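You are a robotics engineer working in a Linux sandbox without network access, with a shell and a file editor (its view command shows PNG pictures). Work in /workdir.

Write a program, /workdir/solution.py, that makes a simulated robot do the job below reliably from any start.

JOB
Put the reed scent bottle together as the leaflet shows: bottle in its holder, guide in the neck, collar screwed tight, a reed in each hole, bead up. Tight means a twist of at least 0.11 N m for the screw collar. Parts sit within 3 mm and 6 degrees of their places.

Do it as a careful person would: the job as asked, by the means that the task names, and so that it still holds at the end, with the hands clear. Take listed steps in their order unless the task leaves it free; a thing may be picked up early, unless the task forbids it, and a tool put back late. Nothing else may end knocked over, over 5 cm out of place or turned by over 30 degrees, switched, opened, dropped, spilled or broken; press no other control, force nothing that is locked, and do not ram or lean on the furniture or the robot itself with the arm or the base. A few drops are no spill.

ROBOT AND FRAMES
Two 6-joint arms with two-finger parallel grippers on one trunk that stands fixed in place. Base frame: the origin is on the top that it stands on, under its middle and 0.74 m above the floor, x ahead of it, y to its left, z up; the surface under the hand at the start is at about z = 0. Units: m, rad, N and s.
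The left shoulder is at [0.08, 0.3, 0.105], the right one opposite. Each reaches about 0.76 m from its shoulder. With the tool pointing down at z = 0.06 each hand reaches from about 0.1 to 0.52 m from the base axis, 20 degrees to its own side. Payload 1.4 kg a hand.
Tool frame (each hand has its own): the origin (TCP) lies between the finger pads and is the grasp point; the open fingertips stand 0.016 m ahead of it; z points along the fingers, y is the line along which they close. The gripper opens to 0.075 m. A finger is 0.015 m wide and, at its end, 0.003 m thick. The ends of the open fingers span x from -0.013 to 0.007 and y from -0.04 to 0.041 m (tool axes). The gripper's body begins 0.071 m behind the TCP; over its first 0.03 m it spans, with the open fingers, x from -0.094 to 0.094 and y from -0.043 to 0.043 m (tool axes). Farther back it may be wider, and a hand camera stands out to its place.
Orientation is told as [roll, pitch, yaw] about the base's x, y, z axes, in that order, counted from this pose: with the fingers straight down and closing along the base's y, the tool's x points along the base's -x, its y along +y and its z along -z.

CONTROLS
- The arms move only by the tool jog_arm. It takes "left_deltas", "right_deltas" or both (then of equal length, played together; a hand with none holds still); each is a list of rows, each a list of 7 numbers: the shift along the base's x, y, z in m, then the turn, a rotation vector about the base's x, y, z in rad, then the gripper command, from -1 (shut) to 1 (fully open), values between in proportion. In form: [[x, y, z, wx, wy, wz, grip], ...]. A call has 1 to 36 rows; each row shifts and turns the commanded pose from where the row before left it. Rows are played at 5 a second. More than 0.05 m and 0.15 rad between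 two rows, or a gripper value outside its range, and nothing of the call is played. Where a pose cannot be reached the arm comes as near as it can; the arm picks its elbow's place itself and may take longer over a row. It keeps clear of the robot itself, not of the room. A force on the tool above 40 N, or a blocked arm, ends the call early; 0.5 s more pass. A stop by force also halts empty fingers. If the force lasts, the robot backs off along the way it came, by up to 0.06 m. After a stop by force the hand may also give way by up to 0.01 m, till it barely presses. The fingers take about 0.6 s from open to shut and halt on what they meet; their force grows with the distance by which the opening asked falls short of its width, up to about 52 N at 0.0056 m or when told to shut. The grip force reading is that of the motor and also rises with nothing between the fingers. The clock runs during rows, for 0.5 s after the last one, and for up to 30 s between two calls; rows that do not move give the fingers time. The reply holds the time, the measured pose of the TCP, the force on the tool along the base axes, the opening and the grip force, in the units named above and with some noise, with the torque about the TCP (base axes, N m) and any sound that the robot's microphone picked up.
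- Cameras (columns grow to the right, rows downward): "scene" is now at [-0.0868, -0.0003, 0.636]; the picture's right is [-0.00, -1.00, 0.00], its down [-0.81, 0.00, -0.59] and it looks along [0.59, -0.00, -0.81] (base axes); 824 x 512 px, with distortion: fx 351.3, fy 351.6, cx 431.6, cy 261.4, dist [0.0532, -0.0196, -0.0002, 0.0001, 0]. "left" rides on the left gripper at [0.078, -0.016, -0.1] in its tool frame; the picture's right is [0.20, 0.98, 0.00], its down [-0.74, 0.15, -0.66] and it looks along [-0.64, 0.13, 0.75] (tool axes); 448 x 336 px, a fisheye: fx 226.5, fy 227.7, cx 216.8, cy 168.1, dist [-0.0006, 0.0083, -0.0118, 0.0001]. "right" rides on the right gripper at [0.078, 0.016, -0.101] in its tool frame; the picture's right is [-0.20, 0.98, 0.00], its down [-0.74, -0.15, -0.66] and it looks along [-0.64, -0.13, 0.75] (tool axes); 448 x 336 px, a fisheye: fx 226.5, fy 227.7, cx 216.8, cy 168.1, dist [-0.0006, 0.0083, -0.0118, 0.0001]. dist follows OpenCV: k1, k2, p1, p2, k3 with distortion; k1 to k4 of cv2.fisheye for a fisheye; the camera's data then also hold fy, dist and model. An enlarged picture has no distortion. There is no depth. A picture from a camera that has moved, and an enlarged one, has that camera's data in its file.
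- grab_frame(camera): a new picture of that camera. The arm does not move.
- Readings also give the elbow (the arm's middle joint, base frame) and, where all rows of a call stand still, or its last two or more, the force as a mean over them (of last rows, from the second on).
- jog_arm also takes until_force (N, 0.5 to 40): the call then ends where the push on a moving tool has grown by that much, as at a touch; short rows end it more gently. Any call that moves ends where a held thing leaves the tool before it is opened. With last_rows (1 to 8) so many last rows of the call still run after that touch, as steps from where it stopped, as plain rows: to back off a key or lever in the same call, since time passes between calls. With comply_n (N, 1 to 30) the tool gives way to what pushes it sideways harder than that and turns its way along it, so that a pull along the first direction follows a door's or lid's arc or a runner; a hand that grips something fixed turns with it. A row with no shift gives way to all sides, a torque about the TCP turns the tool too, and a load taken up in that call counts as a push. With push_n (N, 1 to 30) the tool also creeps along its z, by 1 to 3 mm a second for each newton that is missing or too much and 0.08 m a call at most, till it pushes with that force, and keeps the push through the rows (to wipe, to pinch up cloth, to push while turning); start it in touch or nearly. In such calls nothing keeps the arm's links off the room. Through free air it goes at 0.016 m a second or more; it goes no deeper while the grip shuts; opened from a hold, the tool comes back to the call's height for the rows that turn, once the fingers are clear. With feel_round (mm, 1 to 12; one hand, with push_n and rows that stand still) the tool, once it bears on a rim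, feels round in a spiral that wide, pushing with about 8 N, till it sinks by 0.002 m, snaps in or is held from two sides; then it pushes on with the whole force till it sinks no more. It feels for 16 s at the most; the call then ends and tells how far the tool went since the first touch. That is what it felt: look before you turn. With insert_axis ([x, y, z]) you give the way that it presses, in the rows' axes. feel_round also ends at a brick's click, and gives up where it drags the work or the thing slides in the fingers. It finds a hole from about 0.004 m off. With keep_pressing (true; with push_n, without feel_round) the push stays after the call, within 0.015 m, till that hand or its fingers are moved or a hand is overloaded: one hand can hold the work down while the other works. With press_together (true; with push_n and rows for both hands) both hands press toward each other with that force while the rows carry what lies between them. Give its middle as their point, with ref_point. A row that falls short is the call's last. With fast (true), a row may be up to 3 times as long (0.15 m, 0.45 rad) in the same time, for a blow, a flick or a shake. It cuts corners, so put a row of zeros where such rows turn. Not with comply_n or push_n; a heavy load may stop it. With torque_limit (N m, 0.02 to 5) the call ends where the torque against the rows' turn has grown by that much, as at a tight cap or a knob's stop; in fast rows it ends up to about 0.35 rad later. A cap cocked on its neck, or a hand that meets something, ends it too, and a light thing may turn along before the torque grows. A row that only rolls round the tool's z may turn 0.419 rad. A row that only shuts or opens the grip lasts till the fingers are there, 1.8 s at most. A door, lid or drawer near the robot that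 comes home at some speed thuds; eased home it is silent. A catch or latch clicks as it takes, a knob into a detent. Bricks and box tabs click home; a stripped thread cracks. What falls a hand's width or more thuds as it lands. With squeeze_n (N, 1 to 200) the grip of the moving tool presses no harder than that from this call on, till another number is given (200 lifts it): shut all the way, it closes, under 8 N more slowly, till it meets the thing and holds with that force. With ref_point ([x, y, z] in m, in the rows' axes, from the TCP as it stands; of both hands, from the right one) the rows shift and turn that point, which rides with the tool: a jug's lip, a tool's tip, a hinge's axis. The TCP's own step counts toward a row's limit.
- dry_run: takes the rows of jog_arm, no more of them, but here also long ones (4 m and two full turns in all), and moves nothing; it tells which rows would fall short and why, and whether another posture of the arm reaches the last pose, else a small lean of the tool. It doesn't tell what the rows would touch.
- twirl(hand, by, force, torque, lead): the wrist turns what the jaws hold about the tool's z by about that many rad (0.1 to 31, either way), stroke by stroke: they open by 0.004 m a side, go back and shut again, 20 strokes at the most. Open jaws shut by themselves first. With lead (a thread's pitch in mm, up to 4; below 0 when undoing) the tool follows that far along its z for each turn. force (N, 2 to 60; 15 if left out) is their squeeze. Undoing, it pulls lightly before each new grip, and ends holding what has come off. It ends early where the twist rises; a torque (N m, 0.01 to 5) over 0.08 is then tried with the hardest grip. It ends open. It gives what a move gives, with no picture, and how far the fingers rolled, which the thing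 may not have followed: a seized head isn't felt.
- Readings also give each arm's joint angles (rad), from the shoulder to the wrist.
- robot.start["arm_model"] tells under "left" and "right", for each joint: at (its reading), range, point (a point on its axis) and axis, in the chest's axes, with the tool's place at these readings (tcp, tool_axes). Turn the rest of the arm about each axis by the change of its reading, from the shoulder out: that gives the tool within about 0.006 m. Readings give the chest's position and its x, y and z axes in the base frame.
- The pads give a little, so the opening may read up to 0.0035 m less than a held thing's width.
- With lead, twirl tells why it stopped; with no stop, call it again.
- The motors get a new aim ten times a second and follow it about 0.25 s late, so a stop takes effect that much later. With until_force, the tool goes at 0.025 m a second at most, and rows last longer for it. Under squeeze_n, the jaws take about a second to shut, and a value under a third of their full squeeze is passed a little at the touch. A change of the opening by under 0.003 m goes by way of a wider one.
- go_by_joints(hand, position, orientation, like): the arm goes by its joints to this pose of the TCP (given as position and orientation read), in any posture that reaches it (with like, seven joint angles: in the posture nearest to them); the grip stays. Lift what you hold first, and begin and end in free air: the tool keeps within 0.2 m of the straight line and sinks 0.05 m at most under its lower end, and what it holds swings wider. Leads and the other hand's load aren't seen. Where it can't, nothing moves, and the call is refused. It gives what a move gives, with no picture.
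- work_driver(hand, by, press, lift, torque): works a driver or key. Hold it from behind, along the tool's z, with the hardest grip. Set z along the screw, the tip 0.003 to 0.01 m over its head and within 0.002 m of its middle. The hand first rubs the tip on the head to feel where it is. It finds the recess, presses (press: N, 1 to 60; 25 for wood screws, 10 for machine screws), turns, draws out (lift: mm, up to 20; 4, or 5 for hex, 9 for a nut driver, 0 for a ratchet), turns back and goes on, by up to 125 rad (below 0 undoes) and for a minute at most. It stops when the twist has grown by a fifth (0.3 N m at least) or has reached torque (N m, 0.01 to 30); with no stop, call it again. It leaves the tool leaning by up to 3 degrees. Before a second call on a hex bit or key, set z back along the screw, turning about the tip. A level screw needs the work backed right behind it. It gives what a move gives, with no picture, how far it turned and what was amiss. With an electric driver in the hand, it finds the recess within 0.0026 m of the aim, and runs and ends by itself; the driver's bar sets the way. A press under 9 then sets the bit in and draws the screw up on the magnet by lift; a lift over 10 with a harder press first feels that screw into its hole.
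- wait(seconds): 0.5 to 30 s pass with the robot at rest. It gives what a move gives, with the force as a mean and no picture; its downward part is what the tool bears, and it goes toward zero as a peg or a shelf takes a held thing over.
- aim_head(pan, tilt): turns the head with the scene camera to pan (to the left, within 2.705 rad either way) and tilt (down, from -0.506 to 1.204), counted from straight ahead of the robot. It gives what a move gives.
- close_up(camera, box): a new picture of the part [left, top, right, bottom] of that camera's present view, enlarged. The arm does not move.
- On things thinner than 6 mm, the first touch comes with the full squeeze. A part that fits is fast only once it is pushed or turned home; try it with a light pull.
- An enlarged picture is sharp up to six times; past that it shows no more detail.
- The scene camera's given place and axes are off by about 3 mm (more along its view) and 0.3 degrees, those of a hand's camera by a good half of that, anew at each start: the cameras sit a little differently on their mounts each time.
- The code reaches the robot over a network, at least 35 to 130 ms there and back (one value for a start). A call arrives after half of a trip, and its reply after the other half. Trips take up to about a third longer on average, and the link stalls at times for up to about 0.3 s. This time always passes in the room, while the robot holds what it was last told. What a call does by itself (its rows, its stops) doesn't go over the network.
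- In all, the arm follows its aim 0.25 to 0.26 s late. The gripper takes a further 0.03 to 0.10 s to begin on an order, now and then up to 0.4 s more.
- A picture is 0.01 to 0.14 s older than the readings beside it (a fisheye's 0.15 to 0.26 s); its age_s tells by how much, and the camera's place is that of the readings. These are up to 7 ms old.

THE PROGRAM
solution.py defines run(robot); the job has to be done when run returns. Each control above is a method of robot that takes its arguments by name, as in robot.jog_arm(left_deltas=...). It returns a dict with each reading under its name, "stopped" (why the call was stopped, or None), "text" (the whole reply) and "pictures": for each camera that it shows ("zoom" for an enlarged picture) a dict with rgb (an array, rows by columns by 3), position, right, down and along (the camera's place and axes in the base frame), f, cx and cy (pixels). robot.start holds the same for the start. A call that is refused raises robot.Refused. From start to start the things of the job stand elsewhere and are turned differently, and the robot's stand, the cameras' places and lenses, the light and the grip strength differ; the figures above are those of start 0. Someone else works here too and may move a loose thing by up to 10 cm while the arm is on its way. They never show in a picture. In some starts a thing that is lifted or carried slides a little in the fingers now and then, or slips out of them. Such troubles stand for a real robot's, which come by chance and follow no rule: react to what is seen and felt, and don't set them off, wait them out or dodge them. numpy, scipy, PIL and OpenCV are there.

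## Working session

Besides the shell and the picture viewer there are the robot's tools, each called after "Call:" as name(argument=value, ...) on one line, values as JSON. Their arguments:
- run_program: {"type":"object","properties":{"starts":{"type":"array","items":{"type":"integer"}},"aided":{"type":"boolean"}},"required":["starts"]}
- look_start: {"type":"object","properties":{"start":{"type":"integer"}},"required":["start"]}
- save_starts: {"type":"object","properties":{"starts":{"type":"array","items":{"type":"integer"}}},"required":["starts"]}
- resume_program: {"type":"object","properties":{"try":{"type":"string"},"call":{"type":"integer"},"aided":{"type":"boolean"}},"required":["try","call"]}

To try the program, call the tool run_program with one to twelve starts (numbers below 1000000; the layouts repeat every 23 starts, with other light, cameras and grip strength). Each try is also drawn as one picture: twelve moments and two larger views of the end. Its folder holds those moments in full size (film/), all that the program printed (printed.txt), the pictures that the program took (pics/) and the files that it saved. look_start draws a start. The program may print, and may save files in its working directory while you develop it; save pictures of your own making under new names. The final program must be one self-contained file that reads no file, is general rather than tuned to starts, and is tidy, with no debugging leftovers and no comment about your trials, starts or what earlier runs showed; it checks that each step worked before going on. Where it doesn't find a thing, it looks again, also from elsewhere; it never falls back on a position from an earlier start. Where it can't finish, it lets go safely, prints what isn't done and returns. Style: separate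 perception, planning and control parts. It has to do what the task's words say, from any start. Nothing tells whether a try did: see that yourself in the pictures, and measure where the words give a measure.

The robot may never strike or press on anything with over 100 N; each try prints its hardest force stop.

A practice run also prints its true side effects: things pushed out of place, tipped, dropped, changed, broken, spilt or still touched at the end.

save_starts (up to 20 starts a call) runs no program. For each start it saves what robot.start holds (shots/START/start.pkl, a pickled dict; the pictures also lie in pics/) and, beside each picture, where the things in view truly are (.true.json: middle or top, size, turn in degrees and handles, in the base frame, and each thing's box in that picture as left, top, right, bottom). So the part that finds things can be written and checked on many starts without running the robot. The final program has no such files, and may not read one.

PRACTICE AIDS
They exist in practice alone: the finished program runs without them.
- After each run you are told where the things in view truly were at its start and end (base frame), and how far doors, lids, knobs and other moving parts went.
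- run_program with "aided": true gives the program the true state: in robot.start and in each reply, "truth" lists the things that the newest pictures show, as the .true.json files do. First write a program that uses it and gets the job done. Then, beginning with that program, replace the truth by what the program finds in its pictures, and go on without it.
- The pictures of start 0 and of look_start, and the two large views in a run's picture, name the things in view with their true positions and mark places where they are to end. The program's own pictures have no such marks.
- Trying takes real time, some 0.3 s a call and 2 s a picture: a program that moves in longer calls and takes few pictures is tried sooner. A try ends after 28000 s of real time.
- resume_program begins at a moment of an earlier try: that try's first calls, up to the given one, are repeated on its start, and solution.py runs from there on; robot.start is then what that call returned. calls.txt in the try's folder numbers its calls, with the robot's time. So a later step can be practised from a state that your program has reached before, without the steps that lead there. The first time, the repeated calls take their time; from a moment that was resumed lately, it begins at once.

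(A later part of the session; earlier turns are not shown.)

```bash
cd /workdir; cat src/c_planning.py src/d_control.py
```

```text
# =============================================================================
# Planning
# =============================================================================

# Each joint's place in the link before it, and its axis.
JOINT_PLACES = np.array([[0, 0, 0], [0.02, 0, 0], [0, 0, 0.264], [-0.06, 0, 0.245], [0, 0, 0.074], [0, 0, 0]])
JOINT_AXES = np.array([Z, Y, Y, Y, -X, -Z])
LOW = np.array([-2.58, -1.536, 0.035, -1.536, -1.536, -2.059])
HIGH = np.array([2.58, 2.059, 3.054, 1.536, 1.536, 2.059])
TCP = np.array([0.044, 0, 0.1663])
WIDEST = 0.075


def balls_along(start, end, radius, count):
    return np.c_[np.linspace(start, end, count), np.full(count, radius)]


# The arm as convex groups of balls (x, y, z, radius), each with the link that carries it; 6 is the tool.
ARM_PARTS = (
    (0, balls_along([0, 0, -0.07], [0.015, 0, 0.0], 0.048, 3)),
    (1, balls_along([0, 0, 0.05], [0, 0, 0.22], 0.04, 5)),
    (2, balls_along([0, 0, 0], [-0.06, 0, 0.05], 0.052, 3)),
    (2, balls_along([-0.06, 0, 0.09], [-0.06, 0, 0.245], 0.04, 5)),
    (3, np.array([[0, 0, 0.037, 0.04], [0, 0, 0.074, 0.04], [-0.045, 0, 0.074, 0.04]])),
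    (6, balls_along([-0.044, 0, -0.145], [-0.044, 0, -0.112], 0.035, 2)),
    (6, np.vstack([balls_along([-0.081, y, -0.085], [-0.001, y, -0.085], 0.015, 5) for y in (-0.029, 0, 0.029)])))
# A finger's sections: z, least and greatest x, thickness.
FINGER_SECTIONS = ((0.0135, -0.008, 0.007, 0.003), (0.006, -0.014, 0.008, 0.004), (-0.004, -0.021, 0.008, 0.005),
                   (-0.015, -0.030, 0.009, 0.007), (-0.028, -0.040, 0.010, 0.011), (-0.042, -0.052, 0.011, 0.015),
                   (-0.058, -0.075, 0.012, 0.020))


def finger_parts(opening):
    """The two fingers, each as a tip and a root."""
    parts = []
    for sign in (1, -1):
        rows = []
        for z, least, greatest, thickness in FINGER_SECTIONS:
            radius, y = max(thickness / 2, 0.0025), sign * (opening + thickness) / 2
            count = 3 if z > -0.01 else 4
            rows.append(balls_along([least + radius, y, z], [greatest - radius, y, z], radius, count))
        parts += [np.vstack(rows[:4]), np.vstack(rows[3:])]
    return parts


class ArmModel:
    """Where an arm and its camera truly are at given joint readings.

    The errors are learnt from pictures by a Kalman filter: offsets of the joints, their bending under
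    the arm's weight, their play, and twists of the arm's stand and of the camera on its mount.
    """
    OFFSET, BEND, PLAY, STAND, MOUNT = slice(0, 6), slice(6, 9), slice(9, 15), slice(15, 21), slice(21, 27)
    PLAY_SPREAD = np.array([0.003, 0.002, 0.003, 0.005, 0.005, 0.005])
    UNLOADED = np.array([1, 0, 0, 0, 1, 1])     # joints whose play the arm's weight does not take up

    def __init__(self, sign):
        self.sign = sign
        self.base = np.array([0.06, 0.3 * sign, 0.105])
        self.mount = np.eye(4)
        self.errors = np.zeros(27)
        self.covariance = np.diag(np.square(np.r_[
            np.full(6, 0.025), 0.03, 0.06, 0.06, self.PLAY_SPREAD,
            0.006, 0.006, 0.002, 0.005, 0.005, 0.005, np.full(3, 0.002), np.full(3, 0.003)]))
        self.last_seen = np.zeros(6)

    def frames(self, joints):
        """The poses of the links and the tool as read, for joint angles of shape (..., 6)."""
        joints = np.asarray(joints)
        steps = np.tile(np.eye(4), (*joints.shape, 1, 1))
        steps[..., :3, :3] = Rotation.from_rotvec(
            (joints[..., None] * JOINT_AXES).reshape(-1, 3)).as_matrix().reshape(*joints.shape, 3, 3)
        steps[..., :3, 3] = JOINT_PLACES
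        frames = list(itertools.accumulate(np.moveaxis(steps, -3, 0), np.matmul, initial=pose(self.base)))[1:]
        return np.stack(frames + [frames[-1] @ pose(TCP)], axis=-3)

    def read_tool(self, joints):
        return self.frames(joints)[..., 6, :, :]

    def read_joints(self, tool):
        """The joint angles at which the tool is read to have a pose; not finite where it is out of reach."""
        wrist = apply(tool, -TCP) - self.base
        turn = azimuth(wrist)
        hand = rot(-turn * Z) @ tool[:3, :3] @ DOWN
        pitch = np.arctan2(hand[0, 2], hand[2, 2])
        out = np.hypot(*wrist[:2]) - JOINT_PLACES[1, 0] + JOINT_PLACES[4, 2] * np.sin(pitch)
        up = wrist[2] + JOINT_PLACES[4, 2] * np.cos(pitch)
        upper, fore = np.linalg.norm(JOINT_PLACES[2:4], axis=1)
        cosine = (out ** 2 + up ** 2 - upper ** 2 - fore ** 2) / (2 * upper * fore)
        bend = np.arccos(cosine) if abs(cosine) < 1 else np.nan
        shoulder = np.arctan2(out, up) - np.arctan2(fore * np.sin(bend), upper + fore * np.cos(bend))
        elbow = bend + np.arctan2(-JOINT_PLACES[3, 0], JOINT_PLACES[3, 2])
        return np.array([turn, shoulder, elbow, pitch + np.pi - shoulder - elbow,
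                         -np.arcsin(np.clip(hand[1, 2], -1, 1)), np.arctan2(hand[1, 0], hand[1, 1])])

    def true_frames(self, joints, errors=None):
        errors = self.errors if errors is None else errors
        frames = self.frames(joints)
        outward = np.einsum('...lk,...k->...l', frames[..., :3, 3], frames[..., 0, :3, 0])
        hand = (outward[..., 5:6] + outward[..., 6:]) / 2
        true = joints + errors[self.OFFSET] + errors[self.PLAY]
        true[..., 1:4] += errors[self.BEND] * (hand - outward[..., 1:4] - [0.3, 0.2, 0.0])
        return twisted(np.eye(4), errors[self.STAND], self.base) @ self.frames(true)

    def tool(self, joints):
        return self.true_frames(joints)[..., 6, :, :]

    def camera_in_tool(self, errors=None):
        errors = self.errors if errors is None else errors
        return twisted(self.mount, errors[self.MOUNT], self.mount[:3, 3])

    def camera(self, joints, errors=None):
        return self.true_frames(joints, errors)[6] @ self.camera_in_tool(errors)

    def joints_for(self, tool, rounds=3):
        """The readings at which the tool truly has a pose, or None where the arm cannot take it."""
        joints = self.read_joints(tool)
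        for _ in range(rounds):
            if np.isfinite(joints).all():
                joints = self.read_joints(tool @ inv(self.tool(joints)) @ self.read_tool(joints))
        return joints if leeway(joints) > 0.025 else None

    def raised(self, tool, lift):
        """A pose over a given one, tilted about the line of the fingers as little as the arm's reach allows."""
        for tilt in sorted(np.arange(-0.3, 0.61, 0.1), key=abs):
            above = shifted(tool, lift * Z) @ pose(rotation=rot(-tilt * Y))
            joints = self.joints_for(above, rounds=1)
            if joints is not None and leeway(joints) > 0.06:
                return above
        raise Trouble('the arm cannot reach that high')

    def _slopes(self, joints, centre):
        camera = self.camera(joints)
        return np.array([twist_between(camera, self.camera(joints, self.errors + step), centre)
                         for step in 1e-5 * np.eye(27)]).T / 1e-5

    def doubt(self, joints, centre):
        """The covariance of the camera's pose, as a twist about a centre."""
        kept = np.ones(27)
        moves = np.abs(joints - self.last_seen)
        kept[self.PLAY] = np.exp(-np.linalg.norm(moves) / 0.4 - np.minimum(moves * self.UNLOADED / 0.02, 0.7))
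        self.last_seen = joints
        self.errors = self.errors * kept
        self.covariance = self.covariance * np.outer(kept, kept)
        self.covariance[self.PLAY, self.PLAY] += np.diag(self.PLAY_SPREAD ** 2 * (1 - kept[self.PLAY] ** 2))
        slopes = self._slopes(joints, centre)
        return slopes @ self.covariance @ slopes.T

    def _learn(self, slopes, miss, before, after):
        """Takes in a fit that moved something by miss and shrank its covariance from before to after."""
        gain = self.covariance @ slopes.T @ np.linalg.inv(before)
        self.errors = self.errors + gain @ miss
        self.covariance = self.covariance - gain @ (before - after) @ gain.T

    def learn_camera(self, joints, fit, prior):
        """Takes in a fit of things that were seen from the camera, with the prior that it had."""
        self._learn(self._slopes(joints, fit.centre), -fit.twist, prior, fit.covariance + 0.002 * prior)

    def learn_mount(self, view, opening):
        """Finds the camera's place on the hand from the fingers in a view given in the tool's frame."""
        prior = np.diag(np.square([0.002] * 3 + [1e-5] * 3))
        fit = fit_edges([view], lambda _, step: finger_edges(opening).moved(step), np.zeros(3), prior)
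        if fit.quality > 0.6:
            self._learn(np.eye(27)[self.MOUNT][:3], -fit.twist[:3], prior[:3, :3],
                        fit.covariance[:3, :3] + 0.04 * prior[:3, :3])

    def parts(self, joints, opening, load=None):
        """The arm's groups of balls in the base frame, each of shape (..., n, 4); a held thing comes last."""
        camera = self.mount[:3, 3] + [0.008, 0, -0.008]
        in_tool = [balls_along([0.03, camera[1], -0.10], camera, 0.022, 3), *finger_parts(opening)]
        if load is not None:
            in_tool.append(np.pad(apply(load.pose, hull_points(load.shape)), ((0, 0), (0, 1))))
        frames = self.true_frames(np.asarray(joints))
        parts = []
        for link, balls in (*ARM_PARTS, *((6, balls) for balls in in_tool)):
            frame = frames[..., link, :3, :]
            centres = np.einsum('...ij,nj->...ni', frame[..., :3], balls[:, :3]) + frame[..., None, :, 3]
            parts.append(np.concatenate([centres, np.broadcast_to(balls[:, 3:], (*centres.shape[:-1], 1))], -1))
        return parts


def leeway(joints):
    """How far the joints are from their nearest stop."""
    return np.minimum(joints - LOW, HIGH - joints).min() if np.isfinite(joints).all() else -1.0


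POLE = Thing(Shape('pole', (Prism(0.065, 0, 0.9),), (None,)), pose((-0.02, 0, 0)))
ROOM_HALF_WIDTH = 0.66


class Space:
    """The room that an arm has to move in, with its fingers at an opening and perhaps with a load."""
    MARGIN = 0.03

    def __init__(self, model, things, other_arm, opening, load=None):
        self.model, self.things, self.opening, self.load = model, [POLE, *things], opening, load
        self.floor = 0.0    # the height that the hand has to stay over
        self.other_arm = np.vstack(other_arm[:7] + [part[::3] for part in other_arm[7:]])

    def clearance(self, joints):
        """The least distance to anything, for joint angles of shape (n, 6)."""
        parts = self.model.parts(joints, self.opening, self.load)
        balls, hand = np.concatenate(parts[1:], axis=1), np.concatenate(parts[5:], axis=1)
        gaps = [balls[..., 2], ROOM_HALF_WIDTH - np.abs(balls[..., 1])]
        gaps += [thing.distance(balls[..., :3]) for thing in self.things]
        gaps.append((cdist(balls[..., :3].reshape(-1, 3), self.other_arm[:, :3]) - self.other_arm[:, 3])
                    .min(1).reshape(balls.shape[:2]))
        own = np.concatenate([parts[0], parts[1][:, :3]], axis=1)[:, None]
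        to_own = np.linalg.norm(hand[:, :, None, :3] - own[..., :3], axis=3) - own[..., 3] - hand[:, :, None, 3]
        return np.min([(np.min(gaps, axis=0) - balls[..., 3]).min(1), to_own.min((1, 2)),
                       (hand[..., 2] - hand[..., 3]).min(1) - self.floor], axis=0)

    def cost(self, tools, least):
        """What speaks against taking these tool poses one after the other, and the joints at the first."""
        joints = [self.model.joints_for(tool, rounds=1) for tool in tools]
        if any(angles is None for angles in joints):
            return np.inf, None
        room, clearance = min(map(leeway, joints)), self.clearance(np.array(joints)).min()
        if room < 0.07 or clearance < least:
            return np.inf, None
        return (4 * max(0.25 - room, 0) + 60 * max(least + 0.02 - clearance, 0)
                + 0.3 * abs(joints[0][4]) + 0.1 * abs(joints[0][5])), joints[0]

    def _waypoints(self, start, goal):
        points = []
        tilts = (0.0,) if self.load is not None else (0.0, 0.5, 1.0)
        for joints in np.linspace(start, goal, 5):
            tool, outward = self.model.read_tool(joints), heading(joints[0])
            for lift, pull, tilt in itertools.product((0, 0.025, 0.06, 0.11, 0.18), (0, 0.06, 0.14, -0.07), tilts):
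                twist = np.r_[lift * Z - pull * outward, tilt * np.cross(outward, Z)]
                points.append(self.model.read_joints(twisted(tool, twist, tool[:3, 3])))
        return np.array([start, goal] + [point for point in points if leeway(point) > 0.06])

    def path(self, start, goal):
        """A clear way between two postures, as a list of postures; a load stays level."""
        ends = self.model.tool(np.array([start, goal]))
        at_ends = self.clearance(np.array([start, goal])) - 0.002
        leans = [lean_of(end @ self.load.pose) for end in ends] if self.load is not None else None

        def is_clear(joints):
            tools = self.model.tool(joints)
            away = np.linalg.norm(tools[:, None, :3, 3] - ends[:, :3, 3], axis=2)
            clear = self.clearance(joints) > np.minimum(self.MARGIN, (at_ends + 0.1 * away).min(1))
            if leans is not None:
                clear &= (tools @ self.load.pose)[:, 2, 2] > np.cos(max(leans) + 0.2)
            return clear

        def is_open(first, second):
            return is_clear(np.linspace(first, second, 3 + int(np.abs(second - first).max() / 0.035))).all()

        if is_open(start, goal):
            return [start, goal]
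        points = self._waypoints(start, goal)
        points = points[np.r_[True, True, is_clear(points[2:])]]
        lengths = cdist(*[points * [1, 1, 0.8, 0.5, 0.5, 0.3]] * 2) + 0.15
        queue, came_from = [(0.0, 0.0, 0, 0)], {}
        for _ in range(1500):
            if not queue:
                break
            _, so_far, node, before = heapq.heappop(queue)
            if node in came_from or (node and not is_open(points[before], points[node])):
                continue
            came_from[node] = before
            if node == 1:
                way = [1]
                while way[-1]:
                    way.append(came_from[way[-1]])
                return list(points[way[::-1]])
            for after in set(range(len(points))) - set(came_from):
                length = so_far + lengths[node, after]
                heapq.heappush(queue, (length + 2 * lengths[after, 1] * (after != 1), length, after, node))
        raise Trouble('there is no clear way for the arm')


# =============================================================================
# Control
# =============================================================================

class Camera:
    """Takes views with one camera; correction turns its given pose into the true one."""

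    def __init__(self, robot, name):
        self.robot, self.name = robot, name
        self.lens = View(robot.start['pictures'][name])
        self.correction = np.eye(4)

    def _view(self, picture, table):
        view = View(picture, table)
        view.pose = self.correction @ view.pose
        return view

    def wide(self):
        self.lens = self._view(self.robot.grab_frame(camera=self.name)['pictures'][self.name], None)
        return self.lens

    def close_up(self, points, margin):
        """An enlarged view of some points and a margin round them."""
        pixels = self.lens.project(points)
        margin = margin * self.lens.scale(points.mean(0))
        low, high = np.maximum(pixels.min(0) - margin, 0), np.minimum(pixels.max(0) + margin, self.lens.size)
        if np.any(high - low < 8):
            raise Trouble(f'the {self.name} camera does not face what it should show')
        reply = self.robot.close_up(camera=self.name, box=[int(value) for value in (*low, *high)])
        return self._view(reply['pictures']['zoom'], self.lens.table)


class Hand:
    """One arm with its gripper and its camera.

    Friction holds each joint anywhere within a band round its aim. A moving joint is therefore aimed
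    past its goal by half that band, and afterwards at the band's middle, where it stays put while
    other joints move. Every move scatters the joints that take part, so fine moves use few of them.
    """
    FRICTION = np.array([0.006, 0.017, 0.016, 0.022, 0.021, 0.012])
    SCATTER = 0.002
    SHOULDER = np.eye(6)[1]
    ROWS = 36

    def __init__(self, robot, side):
        self.robot, self.side = robot, side
        self.model = ArmModel(1 if side == 'left' else -1)
        self.camera = Camera(robot, side)
        self._read(robot.start)
        self.aim, self.aim_is_known = self.joints, False
        self.bias, self.friction = np.zeros(6), self.FRICTION.copy()
        self.stuck = np.zeros(6)    # how many times in a row each joint has not followed
        self.command = 1.0
        self.load = None            # the held thing, in the tool's frame

        self.model.mount = self.camera.lens.pose = inv(self.model.read_tool(self.joints)) @ self.camera.lens.pose
        self.model.learn_mount(self.camera.lens, self.opening)

    def _read(self, reply):
        turn = Rotation.from_euler('xyz', reply[f'{self.side}_orientation']).as_matrix() @ DOWN
        self.joints = self.model.read_joints(pose(reply[f'{self.side}_position'], turn))
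        self.opening, self.torque = reply[f'{self.side}_grip_width'], reply[f'{self.side}_wrist_torque']
        return reply

    @property
    def tool(self):
        return self.model.tool(self.joints)

    @property
    def held(self):
        return self.load.moved(self.tool)

    def parts(self):
        return self.model.parts(self.joints, self.opening)

    def close_up(self, points, margin):
        self.camera.lens.pose = self.model.camera(self.joints)
        self.camera.correction = self.camera.lens.pose @ inv(self.model.read_tool(self.joints) @ self.model.mount)
        return self.camera.close_up(points, margin).hide(self.parts()[-4:])

    def _jog(self, rows, **options):
        for first in range(0, len(rows), self.ROWS):
            chunk = [[*map(float, row), float(self.command)] for row in rows[first:first + self.ROWS]]
            reply = self._read(self.robot.jog_arm(**{f'{self.side}_deltas': chunk}, **options))
            if reply['stopped']:
                self.lose_aim()
                raise Trouble(f'the {self.side} arm stopped: {reply["stopped"]}')

    def lose_aim(self):
        """Notes that the robot has set the arm's aim by itself."""
        self.aim, self.aim_is_known = self.joints + self.bias, False

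    def regain_aim(self):
        """In free air, sets the arm's aim to where it stands."""
        if self.aim_is_known:
            return
        tool, sign, aim = self.model.read_tool(self.joints), self.model.sign, self.joints
        like = [-sign * aim[0], aim[1], 0, aim[2], aim[3], sign * aim[4] + np.pi / 2, sign * aim[5]]
        try:
            self._read(self.robot.go_by_joints(
                hand=self.side, position=tool[:3, 3].tolist(), like=[float(angle) for angle in like],
                orientation=Rotation.from_matrix(tool[:3, :3] @ DOWN).as_euler('xyz').tolist()))
        except self.robot.Refused:
            return
        self.aim, self.aim_is_known = aim, True

    def _aim_at(self, aims):
        aims = np.clip(aims, LOW + 0.003, HIGH - 0.003)
        tools, rows = self.model.read_tool(np.vstack([self.aim, aims])), []
        for start, end in zip(tools, tools[1:]):
            twist = twist_between(start, end, start[:3, 3])
            count = 1 + int(max(np.linalg.norm(twist[:3]) / 0.048, np.linalg.norm(twist[3:]) / 0.145))
            rows += [twist / count] * count
        self.aim = aims[-1]
        self._jog(rows)

    def _drive(self, postures, touching=False, rest=2):
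        """Plays one row for each posture. Moves in free air also teach the joints' bias and friction."""
        aims, at, before, bearing = [], self.joints, self.joints, np.zeros(6)
        for posture in postures:
            moves = np.abs(posture - at) > 0.001
            bearing, at = np.where(moves, np.sign(posture - at), bearing), np.where(moves, posture, at)
            aims.append(np.where(bearing, at + self.bias + bearing * (self.friction + 0.002 * self.stuck), self.aim))
        self._aim_at(aims + aims[-1:] * rest + [np.where(bearing, at + self.bias, self.aim)])
        if not touching and self.aim_is_known:
            stuck = (self.joints - before) * bearing < 0.25 * np.minimum(np.abs(at - before), 0.01)
            miss = np.clip(at - self.joints + 0.002 * bearing * self.stuck, -0.02, 0.02) * np.abs(bearing)
            scatter = np.clip(miss, -0.005, 0.005)
            self.stuck = np.where(bearing, stuck * np.minimum(self.stuck + 1, 2), self.stuck)
            self.bias = np.clip(self.bias + 0.2 * scatter + 0.6 * (miss - scatter), -0.05, 0.05)
            self.friction = np.clip(self.friction + 0.15 * scatter * bearing, 0.4 * self.FRICTION, 1.8 * self.FRICTION)

    def follow(self, way, speed=0.16, touching=False, rest=2):
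        """Moves through a list of postures, starting and ending gently."""
        way = np.array([self.joints, *way])
        places = self.model.read_tool(way)[:, :3, 3]
        lengths = np.maximum(np.linalg.norm(np.diff(places, axis=0), axis=1), 0.3 * np.abs(np.diff(way, axis=0)).max(1))
        along = np.r_[0, np.cumsum(lengths + 1e-9)]
        time = np.linspace(0, 1, 3 + int(6 * along[-1] / speed))[1:]
        share = time - 0.7 * np.sin(2 * np.pi * time) / (2 * np.pi) * np.abs(2 * time - 1)
        self._drive(np.array([np.interp(share * along[-1], along, angles) for angles in way.T]).T, touching, rest)

    def line(self, tool):
        """The postures that take the tool straight to a pose."""
        start = self.tool
        twist = twist_between(start, tool, start[:3, 3])
        count = 1 + int(max(np.linalg.norm(twist[:3]) / 0.012, np.linalg.norm(twist[3:]) / 0.08))
        way = [self.model.joints_for(twisted(start, twist * k / count, start[:3, 3])) for k in range(1, count + 1)]
        if any(posture is None for posture in way):
            raise Trouble(f'the {self.side} arm cannot reach that far')
        return way

    def glide(self, tool, speed=0.06, touching=False):
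        self.follow(self.line(tool), speed, touching)

    def swing(self, tool, centre, turn, shift=np.zeros(3), touching=False):
        """Turns the tool from a pose about an upright axis, as a screw turns."""
        count = 1 + int(abs(turn) / 0.1)
        way = [self.model.joints_for(twisted(tool, np.r_[shift, turn * Z] * k / count, centre)) for k in range(1, count + 1)]
        if any(posture is None for posture in way):
            raise Trouble(f'the {self.side} arm cannot turn that far')
        self.follow(way, 0.2 if touching else 0.25, touching)

    def dipped(self, joints, point, height):
        """The posture at which the shoulder alone has brought a point of the tool's frame to a height."""
        for _ in range(3):
            place = apply(self.model.tool(joints), point)
            lever = (place - self.model.base) @ heading(joints[0]) - JOINT_PLACES[1, 0]
            joints = joints + (place[2] - height) / lever * self.SHOULDER
        return joints

    def dip(self, point, height, speed=0.025):
        """Lowers or lifts a point of the tool's frame to a height by the shoulder alone."""
        self.follow([self.dipped(self.joints, point, height)], speed, touching=True)

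    def line_up(self, tool, point, tolerance, hover=0.0, tries=8):
        """Nudges the arm till the tool has a pose, or hovers so that a dip will give it that pose.

        The tolerance is a twist about a point of the tool's frame. Tells whether any nudge was needed.
        """
        height = apply(tool, point)[2]

        def miss_at(joints):
            there = self.model.tool(self.dipped(joints, point, height) if hover else joints)
            miss = twist_between(there, tool, apply(there, point))
            miss[2] = height + hover - apply(self.model.tool(joints), point)[2]
            return miss / tolerance

        def cost(step):
            return np.square(miss - slopes @ step).sum() + np.square(self.SCATTER * slopes[:, step != 0]).sum()

        for count in range(tries):
            miss = miss_at(self.joints)
            if np.abs(miss).max() < (1 + 0.1 * (count - 1) if count else 1.3):
                return count > 0
            slopes = np.array([miss - miss_at(self.joints + step) for step in 1e-4 * np.eye(6)]).T / 1e-4
            steps = [chosen * np.linalg.lstsq(slopes * chosen, miss, rcond=None)[0]
                     for chosen in map(np.array, itertools.product((1, 0), repeat=6)) if chosen.any()]
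            self._drive(np.linspace(self.joints, self.joints + min(steps, key=cost), 3)[1:], rest=1)
        return True

    def open_to(self, opening):
        self.command = np.clip(2 * opening / WIDEST - 1, -1, 1)
        self._jog([np.zeros(6)])

    def grip(self, force):
        self.command = -1.0
        self._jog([np.zeros(6)] * 2, squeeze_n=force)
```

```bash
cd /workdir; cat src/e_job.py
```

```text
# =============================================================================
# The job
# =============================================================================

@dataclass(frozen=True)
class Part:
    """How a part is held, and how it goes into its place."""
    shape: Shape
    width: float        # between the fingers
    opening: float      # of the fingers as they come down round it
    tip_height: float   # of the fingertips over its foot
    squeeze: float
    seat: float         # height of its foot once it is set in place
    rim: float          # how far over its seat the close fit begins
    clear: float        # how far over its seat it is clear of what is there

    def grip(self, tilt):
        """The tool's pose in the frame of the part."""
        reach = {BOTTLE: 0.004, REED: 0.008}.get(self.shape, 0.0115)
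        height = self.tip_height + (0.016 - reach) * np.cos(tilt) + 0.006 * np.sin(tilt)
        return pose(height * Z, rot(-tilt * Y) @ DOWN) @ pose(-reach * Z)


NECK_TOP = SOCKET_FLOOR + BOTTLE.height
THREAD_PITCH = 0.003
THREAD_TURN = 4 * np.pi     # from the collar's seat till it is tight
THREAD_DEPTH = THREAD_PITCH * THREAD_TURN / (2 * np.pi)
TIGHT = 0.24                # N m, well over the twist that is asked for
THE_BOTTLE = Part(BOTTLE, 0.050, 0.075, 0.040, 45, SOCKET_FLOOR, 0.018, 0.020)
THE_GUIDE = Part(GUIDE, 0.031, 0.052, 0.014, 20, NECK_TOP - GUIDE_FLANGE[0], 0.008, 0.0095)
THE_COLLAR = Part(COLLAR, 0.049, 0.068, 0.005, 25, NECK_TOP - 0.0055, 0.007, 0.018)
A_REED = Part(REED, 0.011, 0.028, 0.1455, 8, SOCKET_FLOOR + BOTTLE_FLOOR, 0.0955, 0.0955)
PARTS = (THE_BOTTLE, THE_GUIDE, THE_COLLAR)

PARKED = np.array([1.1, -0.5, 1.7, 1.2, 0, 0])
HEAD_AIM = dict(pan=0.0, tilt=1.0)
TRIES = 5

# How far things may lie from where they are believed to be.
FIXED = spread(0.0002, 0.0002, 0.001, 0.001)
STANDING = spread(0.001, 0.0002, 0.001, 0.01)
LOOSE = spread(0.004, 0.0007, 0.004, 0.08)
SEATED = spread(0.0005, 0.003, 0.02, 0.03)
AS_GRIPPED = np.diag(np.square([0.0005, 0.0006, 0.0005, 0.005, 0.006, 0.008]))
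SLID = np.diag(np.square([0.004, 0.0006, 0.004, 0.005, 0.1, 0.008]))


def turned_spread(covariance, rotation):
    both = np.kron(np.eye(2), rotation)
    return both @ covariance @ both.T


def between_pads(load):
    """A held thing, in the tool's frame, as the flat pads centre and square it."""
    up = unit(load.pose[:3, 2] * [1, 0, 1])
    square = np.c_[np.cross(Y, up), Y, up]
    yaw = azimuth(square.T @ load.pose[:3, 0])
    if load.shape is BOTTLE:
        yaw -= wrap(yaw, np.pi / 2)
    grasp = -load.position @ load.pose[:3, 2]
    return Thing(load.shape, pose(apply(load.pose, grasp * Z) * [1, 0, 1] - grasp * up, square @ rot(yaw * Z)))


def tool_holding(load, position, yaw):
    """The tool's pose, turned to a yaw, at which its load stands upright at a position."""
    own_yaw = azimuth(np.cross(load.pose[1, :3], Z))
    return upright(position, yaw - own_yaw) @ inv(load.pose)


class Job:
    def __init__(self, robot):
        self.robot = robot
        self.head = Camera(robot, 'scene')
        self.hands = [Hand(robot, 'left'), Hand(robot, 'right')]
        self.things = {}        # by shape name, where each was last seen
        self.assembled = []     # the shapes that are in place
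        self.reeds = []         # those still to be fetched
        self.placed = {}        # the reeds in the guide, by the number of their hole
        self.calibrated = set()
        self.turn_left = THREAD_TURN

    # ---- Looking ------------------------------------------------------------

    def others(self, *left_out):
        things = [*self.things.values(), *self.reeds, *self.placed.values()]
        return [thing for thing in things if not any(thing is out or thing.shape is out for out in left_out)]

    def from_head(self, points=None, margin=0.02):
        view = self.head.wide() if points is None else self.head.close_up(points, margin)
        return view.hide([part for hand in self.hands for part in hand.parts()])

    def find(self, shape, wide):
        """Looks for a thing on the table in a wide view, and measures it in an enlarged one."""
        self.things.pop(shape.name, None)
        others = [] if shape is HOLDER else self.others(REED)
        for thing in sightings(wide, shape, self.things.get('leaflet'), others):
            seen, fit = fit_any_yaw(self.from_head(thing.hull), thing, spread(0.002, 0.0003, 0.002, 0.1), others)
            if fit.quality > 0.55:
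                self.things[shape.name] = seen
                return True
        return False

    def survey(self, shapes):
        """Finds things on the table, if need be with the head aimed and the arms parked elsewhere."""
        looks = [(None, HEAD_AIM)] + [(swing, dict(pan=pan, tilt=tilt)) for swing, pan, tilt in (
            (None, 0.6, 1.1), (None, -0.6, 1.1), (2.0, 0.0, 1.0), (0.2, 0.9, 1.1), (None, -0.9, 1.1))]
        for swing, aim in looks:
            for hand in self.hands if swing else ():
                self.park(hand, swing)
            if aim is not HEAD_AIM:
                self.robot.aim_head(**aim)
            wide = self.from_head()
            shapes = [shape for shape in shapes if not self.find(shape, wide)]
            if not shapes:
                break
        if aim is not HEAD_AIM:
            self.robot.aim_head(**HEAD_AIM)
            self.head.wide()
            for hand in self.hands:
                self.park(hand)
        if shapes:
            raise Trouble(f'the {shapes[0].name} is not to be seen')

    def level_head(self):
        """Sets the head camera's height by the known size of the holder."""
        holder = self.things['holder']
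        fit = fit_things([self.from_head(holder.hull)], [holder], spread(0.006, 0.006, 0.003, 0.01))
        if fit.quality > 0.6:
            seen = fit.moved(holder.pose)
            self.head.correction = shifted(self.head.correction, -seen[2, 3] * Z)
            self.things['holder'] = Thing(HOLDER, upright(seen[:3, 3] * [1, 1, 0], azimuth(seen[:3, 0])))

    def first_survey(self):
        self.robot.aim_head(**HEAD_AIM)
        leaflet = find_leaflet(self.from_head())
        if leaflet is not None:
            self.things['leaflet'] = leaflet
        self.survey([HOLDER])
        self.level_head()
        self.survey([RACK, BOTTLE, GUIDE, COLLAR])
        self.count_reeds()

    def count_reeds(self):
        rack = self.things['rack']
        view = self.from_head(np.vstack([rack.hull, rack.hull + 0.125 * Z]), 0.01)
        self.reeds = reeds_in_rack(view, rack)

    def follow_holder(self):
        """Finds the holder again; what is in it goes along."""
        before = self.things['holder']
        fit = fit_things([self.from_head(before.hull)], [before], LOOSE, self.others(HOLDER))
        if fit.quality > 0.7:
            self.things['holder'] = Thing(HOLDER, fit.moved(before.pose))
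        else:
            try:
                self.survey([HOLDER])
            finally:
                self.things.setdefault('holder', before)
        after = self.things['holder']
        after.pose = upright(after.position * [1, 1, 0], before.yaw + wrap(after.yaw - before.yaw, np.pi / 2))
        step = after.pose @ inv(before.pose)
        self.things.update({shape.name: self.things[shape.name].moved(step) for shape in self.assembled})
        self.placed = {hole: reed.moved(step) for hole, reed in self.placed.items()}

    def height_in_place(self, shape, height):
        """Measures from the head a part that should be in the holder. Gives how far over a height it sits."""
        thing = Thing(shape, self.things['holder'].pose @ pose(height * Z))
        view, others = self.from_head(thing.hull, 0.015), self.others(shape)
        if shape is GUIDE:
            thing, fit = fit_any_yaw(view, thing, SEATED, others)
        else:
            fit = fit_things([view], [thing], SEATED, others)
            thing = Thing(shape, fit.moved(thing.pose))
        if fit.quality < 0.6:
            return np.inf
        self.things[shape.name] = thing
        return abs(thing.position[2] - height) + 0.02 * lean_of(thing.pose)

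    def register(self, hand, view, things, slack, least=0.45):
        """Corrects the arm's model by things in its camera's view. Gives the step to where they are seen."""
        prior = 1.5 * hand.model.doubt(hand.joints, things[0].middle) + slack
        others = self.others(*(thing.shape for thing in things)) + ([hand.held] if hand.load else [])
        fit = fit_things([view], things, prior, others)
        if fit.quality < least:
            raise Trouble(f'the {hand.side} camera does not show the {things[0].shape.name} where it was')
        before = hand.model.camera(hand.joints)
        hand.model.learn_camera(hand.joints, fit, prior)
        correction = hand.model.camera(hand.joints) @ inv(before)
        view.pose = correction @ view.pose
        return correction @ fit.moved(np.eye(4))

    def measure_load(self, hand, view, afresh=False):
        """Finds where the held thing sits in the fingers; of the glass, only a clear slide counts later on."""
        held, tool = hand.held, hand.tool
        firm = fit_things([view], [held], turned_spread(AS_GRIPPED, tool[:3, :3]), search=False)
        slid = fit_things([view], [held], turned_spread(SLID, tool[:3, :3]))
        has_slid = slid.found > 1.2 * firm.found + 4
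        fit = slid if has_slid else firm
        if fit.quality < 0.3:
            raise Trouble(f'the {held.shape.name} is not in the fingers as it was')
        if afresh or has_slid or held.shape is not BOTTLE:
            hand.load = Thing(held.shape, inv(tool) @ fit.moved(held.pose))

    def look_at_holder(self, hand):
        """Measures the holder and the load in one view. Gives the holder as seen."""
        holder = self.things['holder']
        view = hand.close_up(np.vstack([holder.hull, hand.held.hull]), 0.005)
        holder = holder.moved(self.register(hand, view, [holder], STANDING))
        self.measure_load(hand, view)
        return holder

    # ---- Moving -------------------------------------------------------------

    def other_hand(self, hand):
        return self.hands[hand is self.hands[0]]

    def space(self, hand, opening=None, load=None, without=(), other_arm=None):
        other_arm = self.other_hand(hand).parts() if other_arm is None else other_arm
        return Space(hand.model, self.others(*without), other_arm, hand.opening if opening is None else opening, load)

    def travel(self, hand, joints):
        """Goes to a posture; over a loose bottle, wherever it may have been moved to."""
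        if joints is None:
            raise Trouble(f'the {hand.side} arm cannot reach that far')
        space = self.space(hand, load=hand.load)
        if 'bottle' in self.things and BOTTLE not in self.assembled:
            space.floor = BOTTLE.height - 0.015
        hand.follow(space.path(hand.joints, joints)[1:], 0.11 if hand.load else 0.16, rest=3)

    def park(self, hand, swing=PARKED[0]):
        parked = np.r_[swing * hand.model.sign, PARKED[1:]]
        if np.abs(hand.joints - parked).max() > 0.1:
            self.travel(hand, parked)
        hand.regain_aim()

    def rise_from_start(self, hand):
        """Goes straight up, back and aside, which needs no knowledge of the table."""
        tool, axis = hand.tool, np.cross(heading(hand.joints[0]), Z)
        way = [hand.model.read_joints(twisted(tool, np.r_[0.04 * k * Z, 0.24 * k * axis], tool[:3, 3])) for k in range(1, 5)]
        parked = PARKED * [hand.model.sign, 1, 1, 1, 1, 1]
        hand.follow([joints for joints in way if leeway(joints) > 0] + [np.r_[hand.joints[0], parked[1:]], parked])
        hand.regain_aim()

    def viewpoints(self, hand, point, distance):
        """Postures from which the hand's camera faces a point, the most comfortable first."""
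        space, found = self.space(hand), []
        space.floor = 0.05
        outward = azimuth(point - hand.model.base)
        for roll, tilt, aside in itertools.product(np.arange(-1.6, 1.7, 0.4), (0, 0.2, 0.4, 0.6, 0.8), (0.25, 0.45)):
            turn = rot((outward + roll) * Z) @ rot(-tilt * Y) @ DOWN
            tool = pose(point - turn @ (hand.model.mount[:3, 3] + distance * unit(np.array([-aside, 0, 1]))), turn)
            cost, joints = space.cost([tool], 0.04)
            if joints is not None:
                found.append((cost + tilt, joints))
        return [joints for _, joints in sorted(found, key=lambda pair: pair[0])]

    def calibrate(self, hand):
        """Learns an arm's errors from two looks at the holder, unless that is done."""
        if hand.side in self.calibrated:
            return
        holder, seen_from = self.things['holder'], []
        for joints in self.viewpoints(hand, holder.middle, 0.23) + self.viewpoints(hand, holder.middle, 0.32):
            if len(seen_from) < 2 and all(np.abs(joints - before).max() > 0.7 for before in seen_from):
                self.travel(hand, joints)
                seen_from.append(joints)
                self.register(hand, hand.close_up(holder.hull, 0.03), [holder], FIXED)
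        self.calibrated.add(hand.side)

    # ---- Bottle, guide and collar ---------------------------------------------

    def best_yaw(self, space, part, place, tilt, lifts):
        """The cheapest yaw for holding a part at heights over a place, with its cost."""
        if part.shape is BOTTLE:
            yaws = azimuth(place[:3, 0]) + np.arange(4) * np.pi / 2
        else:
            yaws = azimuth(place[:3, 3] - space.model.base) + np.arange(-2.0, 2.1, 0.25)
        return min((space.cost([upright(place[:3, 3] + lift * Z, yaw) @ part.grip(tilt) for lift in lifts], 0.002)[0], yaw)
                   for yaw in yaws)

    def grips(self, part, place, lifts, without):
        """By hand and tilt, the cost and yaw of each way to hold a part at a place."""
        found = {}
        for hand, tilt in itertools.product(self.hands, (0.0, 0.15, 0.3, 0.45, 0.6, 0.8)):
            cost, yaw = self.best_yaw(self.space(hand, part.opening, without=without), part, place, tilt, lifts)
            if cost < np.inf:
                found[hand, tilt] = cost + 0.75 * tilt, yaw
        return found

    def free_places(self, part, near):
        """Places on the table with room round them, the nearest to a point first."""
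        grid = np.array([[x, y, 0] for x in np.arange(0.12, 0.43, 0.02) for y in np.arange(-0.44, 0.45, 0.02)])
        room = np.min([thing.distance(grid + 0.02 * Z) for thing in self.others(part.shape)], axis=0)
        for hand in self.hands:
            room = np.minimum(room, np.linalg.norm((grid - hand.model.base)[:, :2], axis=1) - 0.1)
        cost = np.linalg.norm((grid - near)[:, :2], axis=1) + 6 * np.maximum(0.08 - room, 0)
        return [grid[k] for k in np.argsort(cost) if room[k] > 0.05]

    def plan_transfer(self, part):
        """How to take a part to its seat or, where one grip cannot, to a place from which another can.

        Gives the hand, the tilt, the yaws at both ends and that place, or None for the seat.
        """
        def best(first, second):
            return min(((first[key][0] + second[key][0], key) for key in first if key in second),
                       key=lambda pair: pair[0], default=(np.inf, None))

        source = self.things[part.shape.name]
        seat = self.things['holder'].pose @ pose(part.seat * Z)
        takes = self.grips(part, source.pose, (0, 0.05), [part.shape] + self.assembled * (source.position[2] > 0.005))
        puts = self.grips(part, seat, (0, part.clear + 0.02), [part.shape, *self.assembled])
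        cost, key = best(takes, puts)
        if cost < np.inf:
            return *key, takes[key][1], puts[key][1], None
        for place in self.free_places(part, np.array([0.24, 0, 0]))[:24:3]:
            stops = self.grips(part, upright(place), (0, 0.05), [part.shape])
            cost, key = best(takes, stops)
            if cost + best(stops, puts)[0] < np.inf:
                return *key, takes[key][1], stops[key][1], place
        raise Trouble(f'no hand can bring the {part.shape.name}')

    def take_hold(self, hand, part, thing):
        """Shuts the fingers on a thing that lies between them."""
        hand.grip(part.squeeze)
        if abs(hand.opening + 0.001 - part.width) > 0.003:
            raise Trouble(f'the fingers did not close on the {part.shape.name} as they should')
        hand.load = between_pads(thing.moved(inv(hand.tool)))

    def pick(self, hand, part, tilt, yaw):
        thing, grip = self.things[part.shape.name], part.grip(tilt)
        clear = part.shape.height - part.tip_height

        def grasp():
            turn = wrap(thing.yaw - yaw, np.pi / 2) if part.shape is BOTTLE else 0
            return upright(thing.position, yaw + turn) @ grip

        hand.open_to(part.opening)
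        self.travel(hand, hand.model.joints_for(hand.model.raised(grasp(), max(0.045, clear + 0.015))))
        for lift in (min(clear + 0.004, 0.02), 0):
            thing = thing.moved(self.register(hand, hand.close_up(thing.hull, 0.02 if lift else 0.01), [thing], LOOSE))
            self.things[part.shape.name] = thing
            hand.glide(shifted(grasp(), lift * Z))
        hand.line_up(grasp(), np.zeros(3), [0.0012, 0.0012, 0.0007, 0.025, 0.025, 0.03])
        self.take_hold(hand, part, thing)
        del self.things[part.shape.name]
        hand.glide(shifted(hand.tool, 0.045 * Z))
        self.measure_load(hand, hand.close_up(hand.held.hull, 0.008), afresh=True)

    def let_go(self, hand, part):
        hand.load = None
        hand.open_to(part.width + 0.016)
        hand.glide(hand.model.raised(hand.tool, part.shape.height - part.tip_height + 0.014))

    def set_down(self, hand, part, place, yaw):
        """Stands the held part on the table."""
        self.travel(hand, hand.model.joints_for(tool_holding(hand.load, place + 0.035 * Z, yaw)))
        hand.glide(tool_holding(hand.load, place + 0.008 * Z, yaw))
        hand.dip(hand.load.position, -0.006)
        self.things[part.shape.name] = Thing(part.shape, upright(hand.held.position * [1, 1, 0], hand.held.yaw))
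        self.let_go(hand, part)

    def put(self, hand, part, yaw):
        """Lowers the held part into its place and lets go."""
        holder = self.things['holder']

        def tool_at(lift):
            place = apply(holder.pose, (part.seat + lift) * Z)
            if part.shape is BOTTLE:
                held_yaw = azimuth((tool_holding(hand.load, place, yaw) @ hand.load.pose)[:3, 0])
                return tool_holding(hand.load, place, yaw + wrap(holder.yaw - held_yaw, np.pi / 2))
            return tool_holding(hand.load, place, yaw)

        self.travel(hand, hand.model.joints_for(tool_at(part.clear + 0.018)))
        holder = self.look_at_holder(hand)
        hand.glide(tool_at(part.rim + 0.005))
        tolerance = [0.0006, 0.0006, 0.0016, 0.015, 0.015, 0.015 if part.shape is BOTTLE else 0.2]
        for _ in range(4):
            holder = self.look_at_holder(hand)
            if not hand.line_up(tool_at(part.rim), hand.load.position, tolerance, hover=0.005):
                break
        hand.dip(hand.load.position, holder.position[2] + part.seat + part.rim - 0.005)
        hand.glide(tool_at(-0.003), 0.025, touching=True)
        holder = self.look_at_holder(hand)
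        miss = apply(inv(holder.pose), hand.held.position) - part.seat * Z
        print('seen at', miss * 1000)
        if np.linalg.norm(miss) > 0.003:
            raise Trouble(f'the {part.shape.name} did not go home')
        self.things[part.shape.name] = hand.held.moved(self.things['holder'].pose @ inv(holder.pose))
        self.let_go(hand, part)

    def is_seated(self, part):
        return self.height_in_place(part.shape, part.seat) < 0.0022

    def fit_part(self, part):
        """Puts the bottle, the guide or the collar in its place."""
        for _ in range(3):
            last_seen = self.things.get(part.shape.name)
            miss = np.inf
            if last_seen is None or last_seen.position[2] > 0.005:
                miss = self.height_in_place(part.shape, part.seat)
            if miss < 0.0022:
                self.assembled.append(part.shape)
                return
            if miss == np.inf:
                self.survey([part.shape])
            hand, tilt, take_yaw, put_yaw, stop = self.plan_transfer(part)
            print(part.shape.name, hand.side, tilt, take_yaw, put_yaw, stop)
            self.calibrate(hand)
            self.pick(hand, part, tilt, take_yaw)
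            if stop is None:
                self.put(hand, part, put_yaw)
            else:
                self.set_down(hand, part, stop, put_yaw)
            self.park(hand)
        raise Trouble(f'the {part.shape.name} does not sit in its place')

    # ---- Screwing the collar tight ----------------------------------------------

    def plan_strokes(self):
        """The hand, its tilt and the first and last yaw of the longest clockwise stroke round the collar."""
        place, plans = self.things['collar'].position, []
        for hand, tilt in itertools.product(self.hands, (0.0, 0.15, 0.3, 0.45)):
            space = self.space(hand, THE_COLLAR.opening, without=self.assembled)
            yaws = azimuth(place - hand.model.base) + np.arange(1.65, -1.66, -0.15)
            free = [space.cost([upright(place + lift * Z, yaw) @ THE_COLLAR.grip(tilt) for lift in (0.002, -0.006)],
                               0.008)[0] < np.inf for yaw in yaws]
            for is_free, run in itertools.groupby(zip(free, yaws), key=lambda pair: pair[0]):
                run = [yaw for _, yaw in run]
                if is_free and run[0] - run[-1] > 0.5:
                    plans.append((run[0] - run[-1] - 2 * tilt, hand, tilt, run[0], run[-1]))
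        if not plans:
            raise Trouble('no hand has room to turn the collar')
        return max(plans, key=lambda plan: plan[0])[1:]

    def measure_collar(self, hand):
        """The collar as the hand's camera shows it; its height also checks how far it is still to be turned."""
        holder, collar = self.things['holder'], self.things['collar']
        view = hand.close_up(np.vstack([holder.hull, collar.hull]), 0.005)
        step = self.register(hand, view, [holder], STANDING)
        others = [thing.moved(step) for thing in self.others(COLLAR)]
        fit = fit_things([view], [collar.moved(step)], spread(0.0006, 0.001, 0.005, 0.01), others)
        if fit.quality < 0.5:
            raise Trouble('the collar is not on the neck')
        seen = fit.moved(step @ collar.pose)
        self.things['collar'] = Thing(COLLAR, inv(step) @ seen)
        by_height = THREAD_TURN * (1 + (self.things['collar'].position[2] - THE_COLLAR.seat) / THREAD_DEPTH)
        print('turn left', self.turn_left, 'by height', by_height)
        self.turn_left = np.clip(self.turn_left, by_height - 1.6, by_height + 1.6)
        return seen[:3, 3]

    def tighten(self):
        """Screws the collar down in long strokes, then in small steps till the twist says that it is tight."""
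        hand, tilt, first, last = self.plan_strokes()
        print('strokes', hand.side, tilt, first, last)
        grip, yaw = THE_COLLAR.grip(tilt), (first + last) / 2
        self.calibrate(hand)
        hand.open_to(THE_COLLAR.opening)
        self.travel(hand, hand.model.joints_for(hand.model.raised(upright(self.things['collar'].position, yaw) @ grip, 0.04)))
        place = self.measure_collar(hand)
        hand.glide(upright(place, yaw) @ grip)
        twist, steps = 0.0, 0
        while twist < TIGHT:
            if steps > 45:
                raise Trouble('the collar does not get tight')
            start = min(first, max(last + self.turn_left + 0.6, (first + last) / 2))
            hand.swing(upright(place, yaw) @ grip, place, start - yaw)
            place, yaw = self.measure_collar(hand), start
            hand.line_up(upright(place, yaw) @ grip, np.zeros(3), [0.001, 0.001, 0.0013, 0.025, 0.025, 0.03])
            hand.grip(THE_COLLAR.squeeze)
            while twist < TIGHT and yaw - last > 0.04 and steps <= 45:
                turn = min(max(self.turn_left - 0.3, 0.05), yaw - last)
                sink = THREAD_PITCH * turn / (2 * np.pi) * Z
                hand.swing(upright(place, yaw) @ grip, place, -turn, -sink, touching=True)
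                place, yaw, twist, steps = place - sink, yaw - turn, hand.torque[2], steps + 1
                self.turn_left -= turn
                print('  turned %.2f left %.2f twist %.2f' % (turn, self.turn_left, twist))
            self.things['collar'] = Thing(COLLAR, upright(self.things['collar'].position * [1, 1, 0] + place[2] * Z))
            hand.open_to(THE_COLLAR.opening)
        hand.glide(hand.model.raised(hand.tool, 0.04))
        self.park(hand)
        self.follow_holder()
        if self.height_in_place(COLLAR, THE_COLLAR.seat - THREAD_DEPTH) > 0.0018:
            raise Trouble('the collar is stiff but not down')

    # ---- Troubles -----------------------------------------------------------

    def persist(self, step, *arguments):
        for tries_left in reversed(range(TRIES)):
            try:
                return step(*arguments)
            except Trouble as trouble:
                print(f'{trouble}' + '; trying again' * bool(tries_left))
                self.recover()
        raise Trouble(f'{TRIES} tries did not do')

    def recover(self):
        raise RuntimeError

    def run(self):
        for hand in self.hands:
            self.rise_from_start(hand)
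        self.first_survey()
        for part in PARTS:
            self.persist(self.fit_part, part)
        self.persist(self.tighten)


def run(robot):
    Job(robot).run()
```

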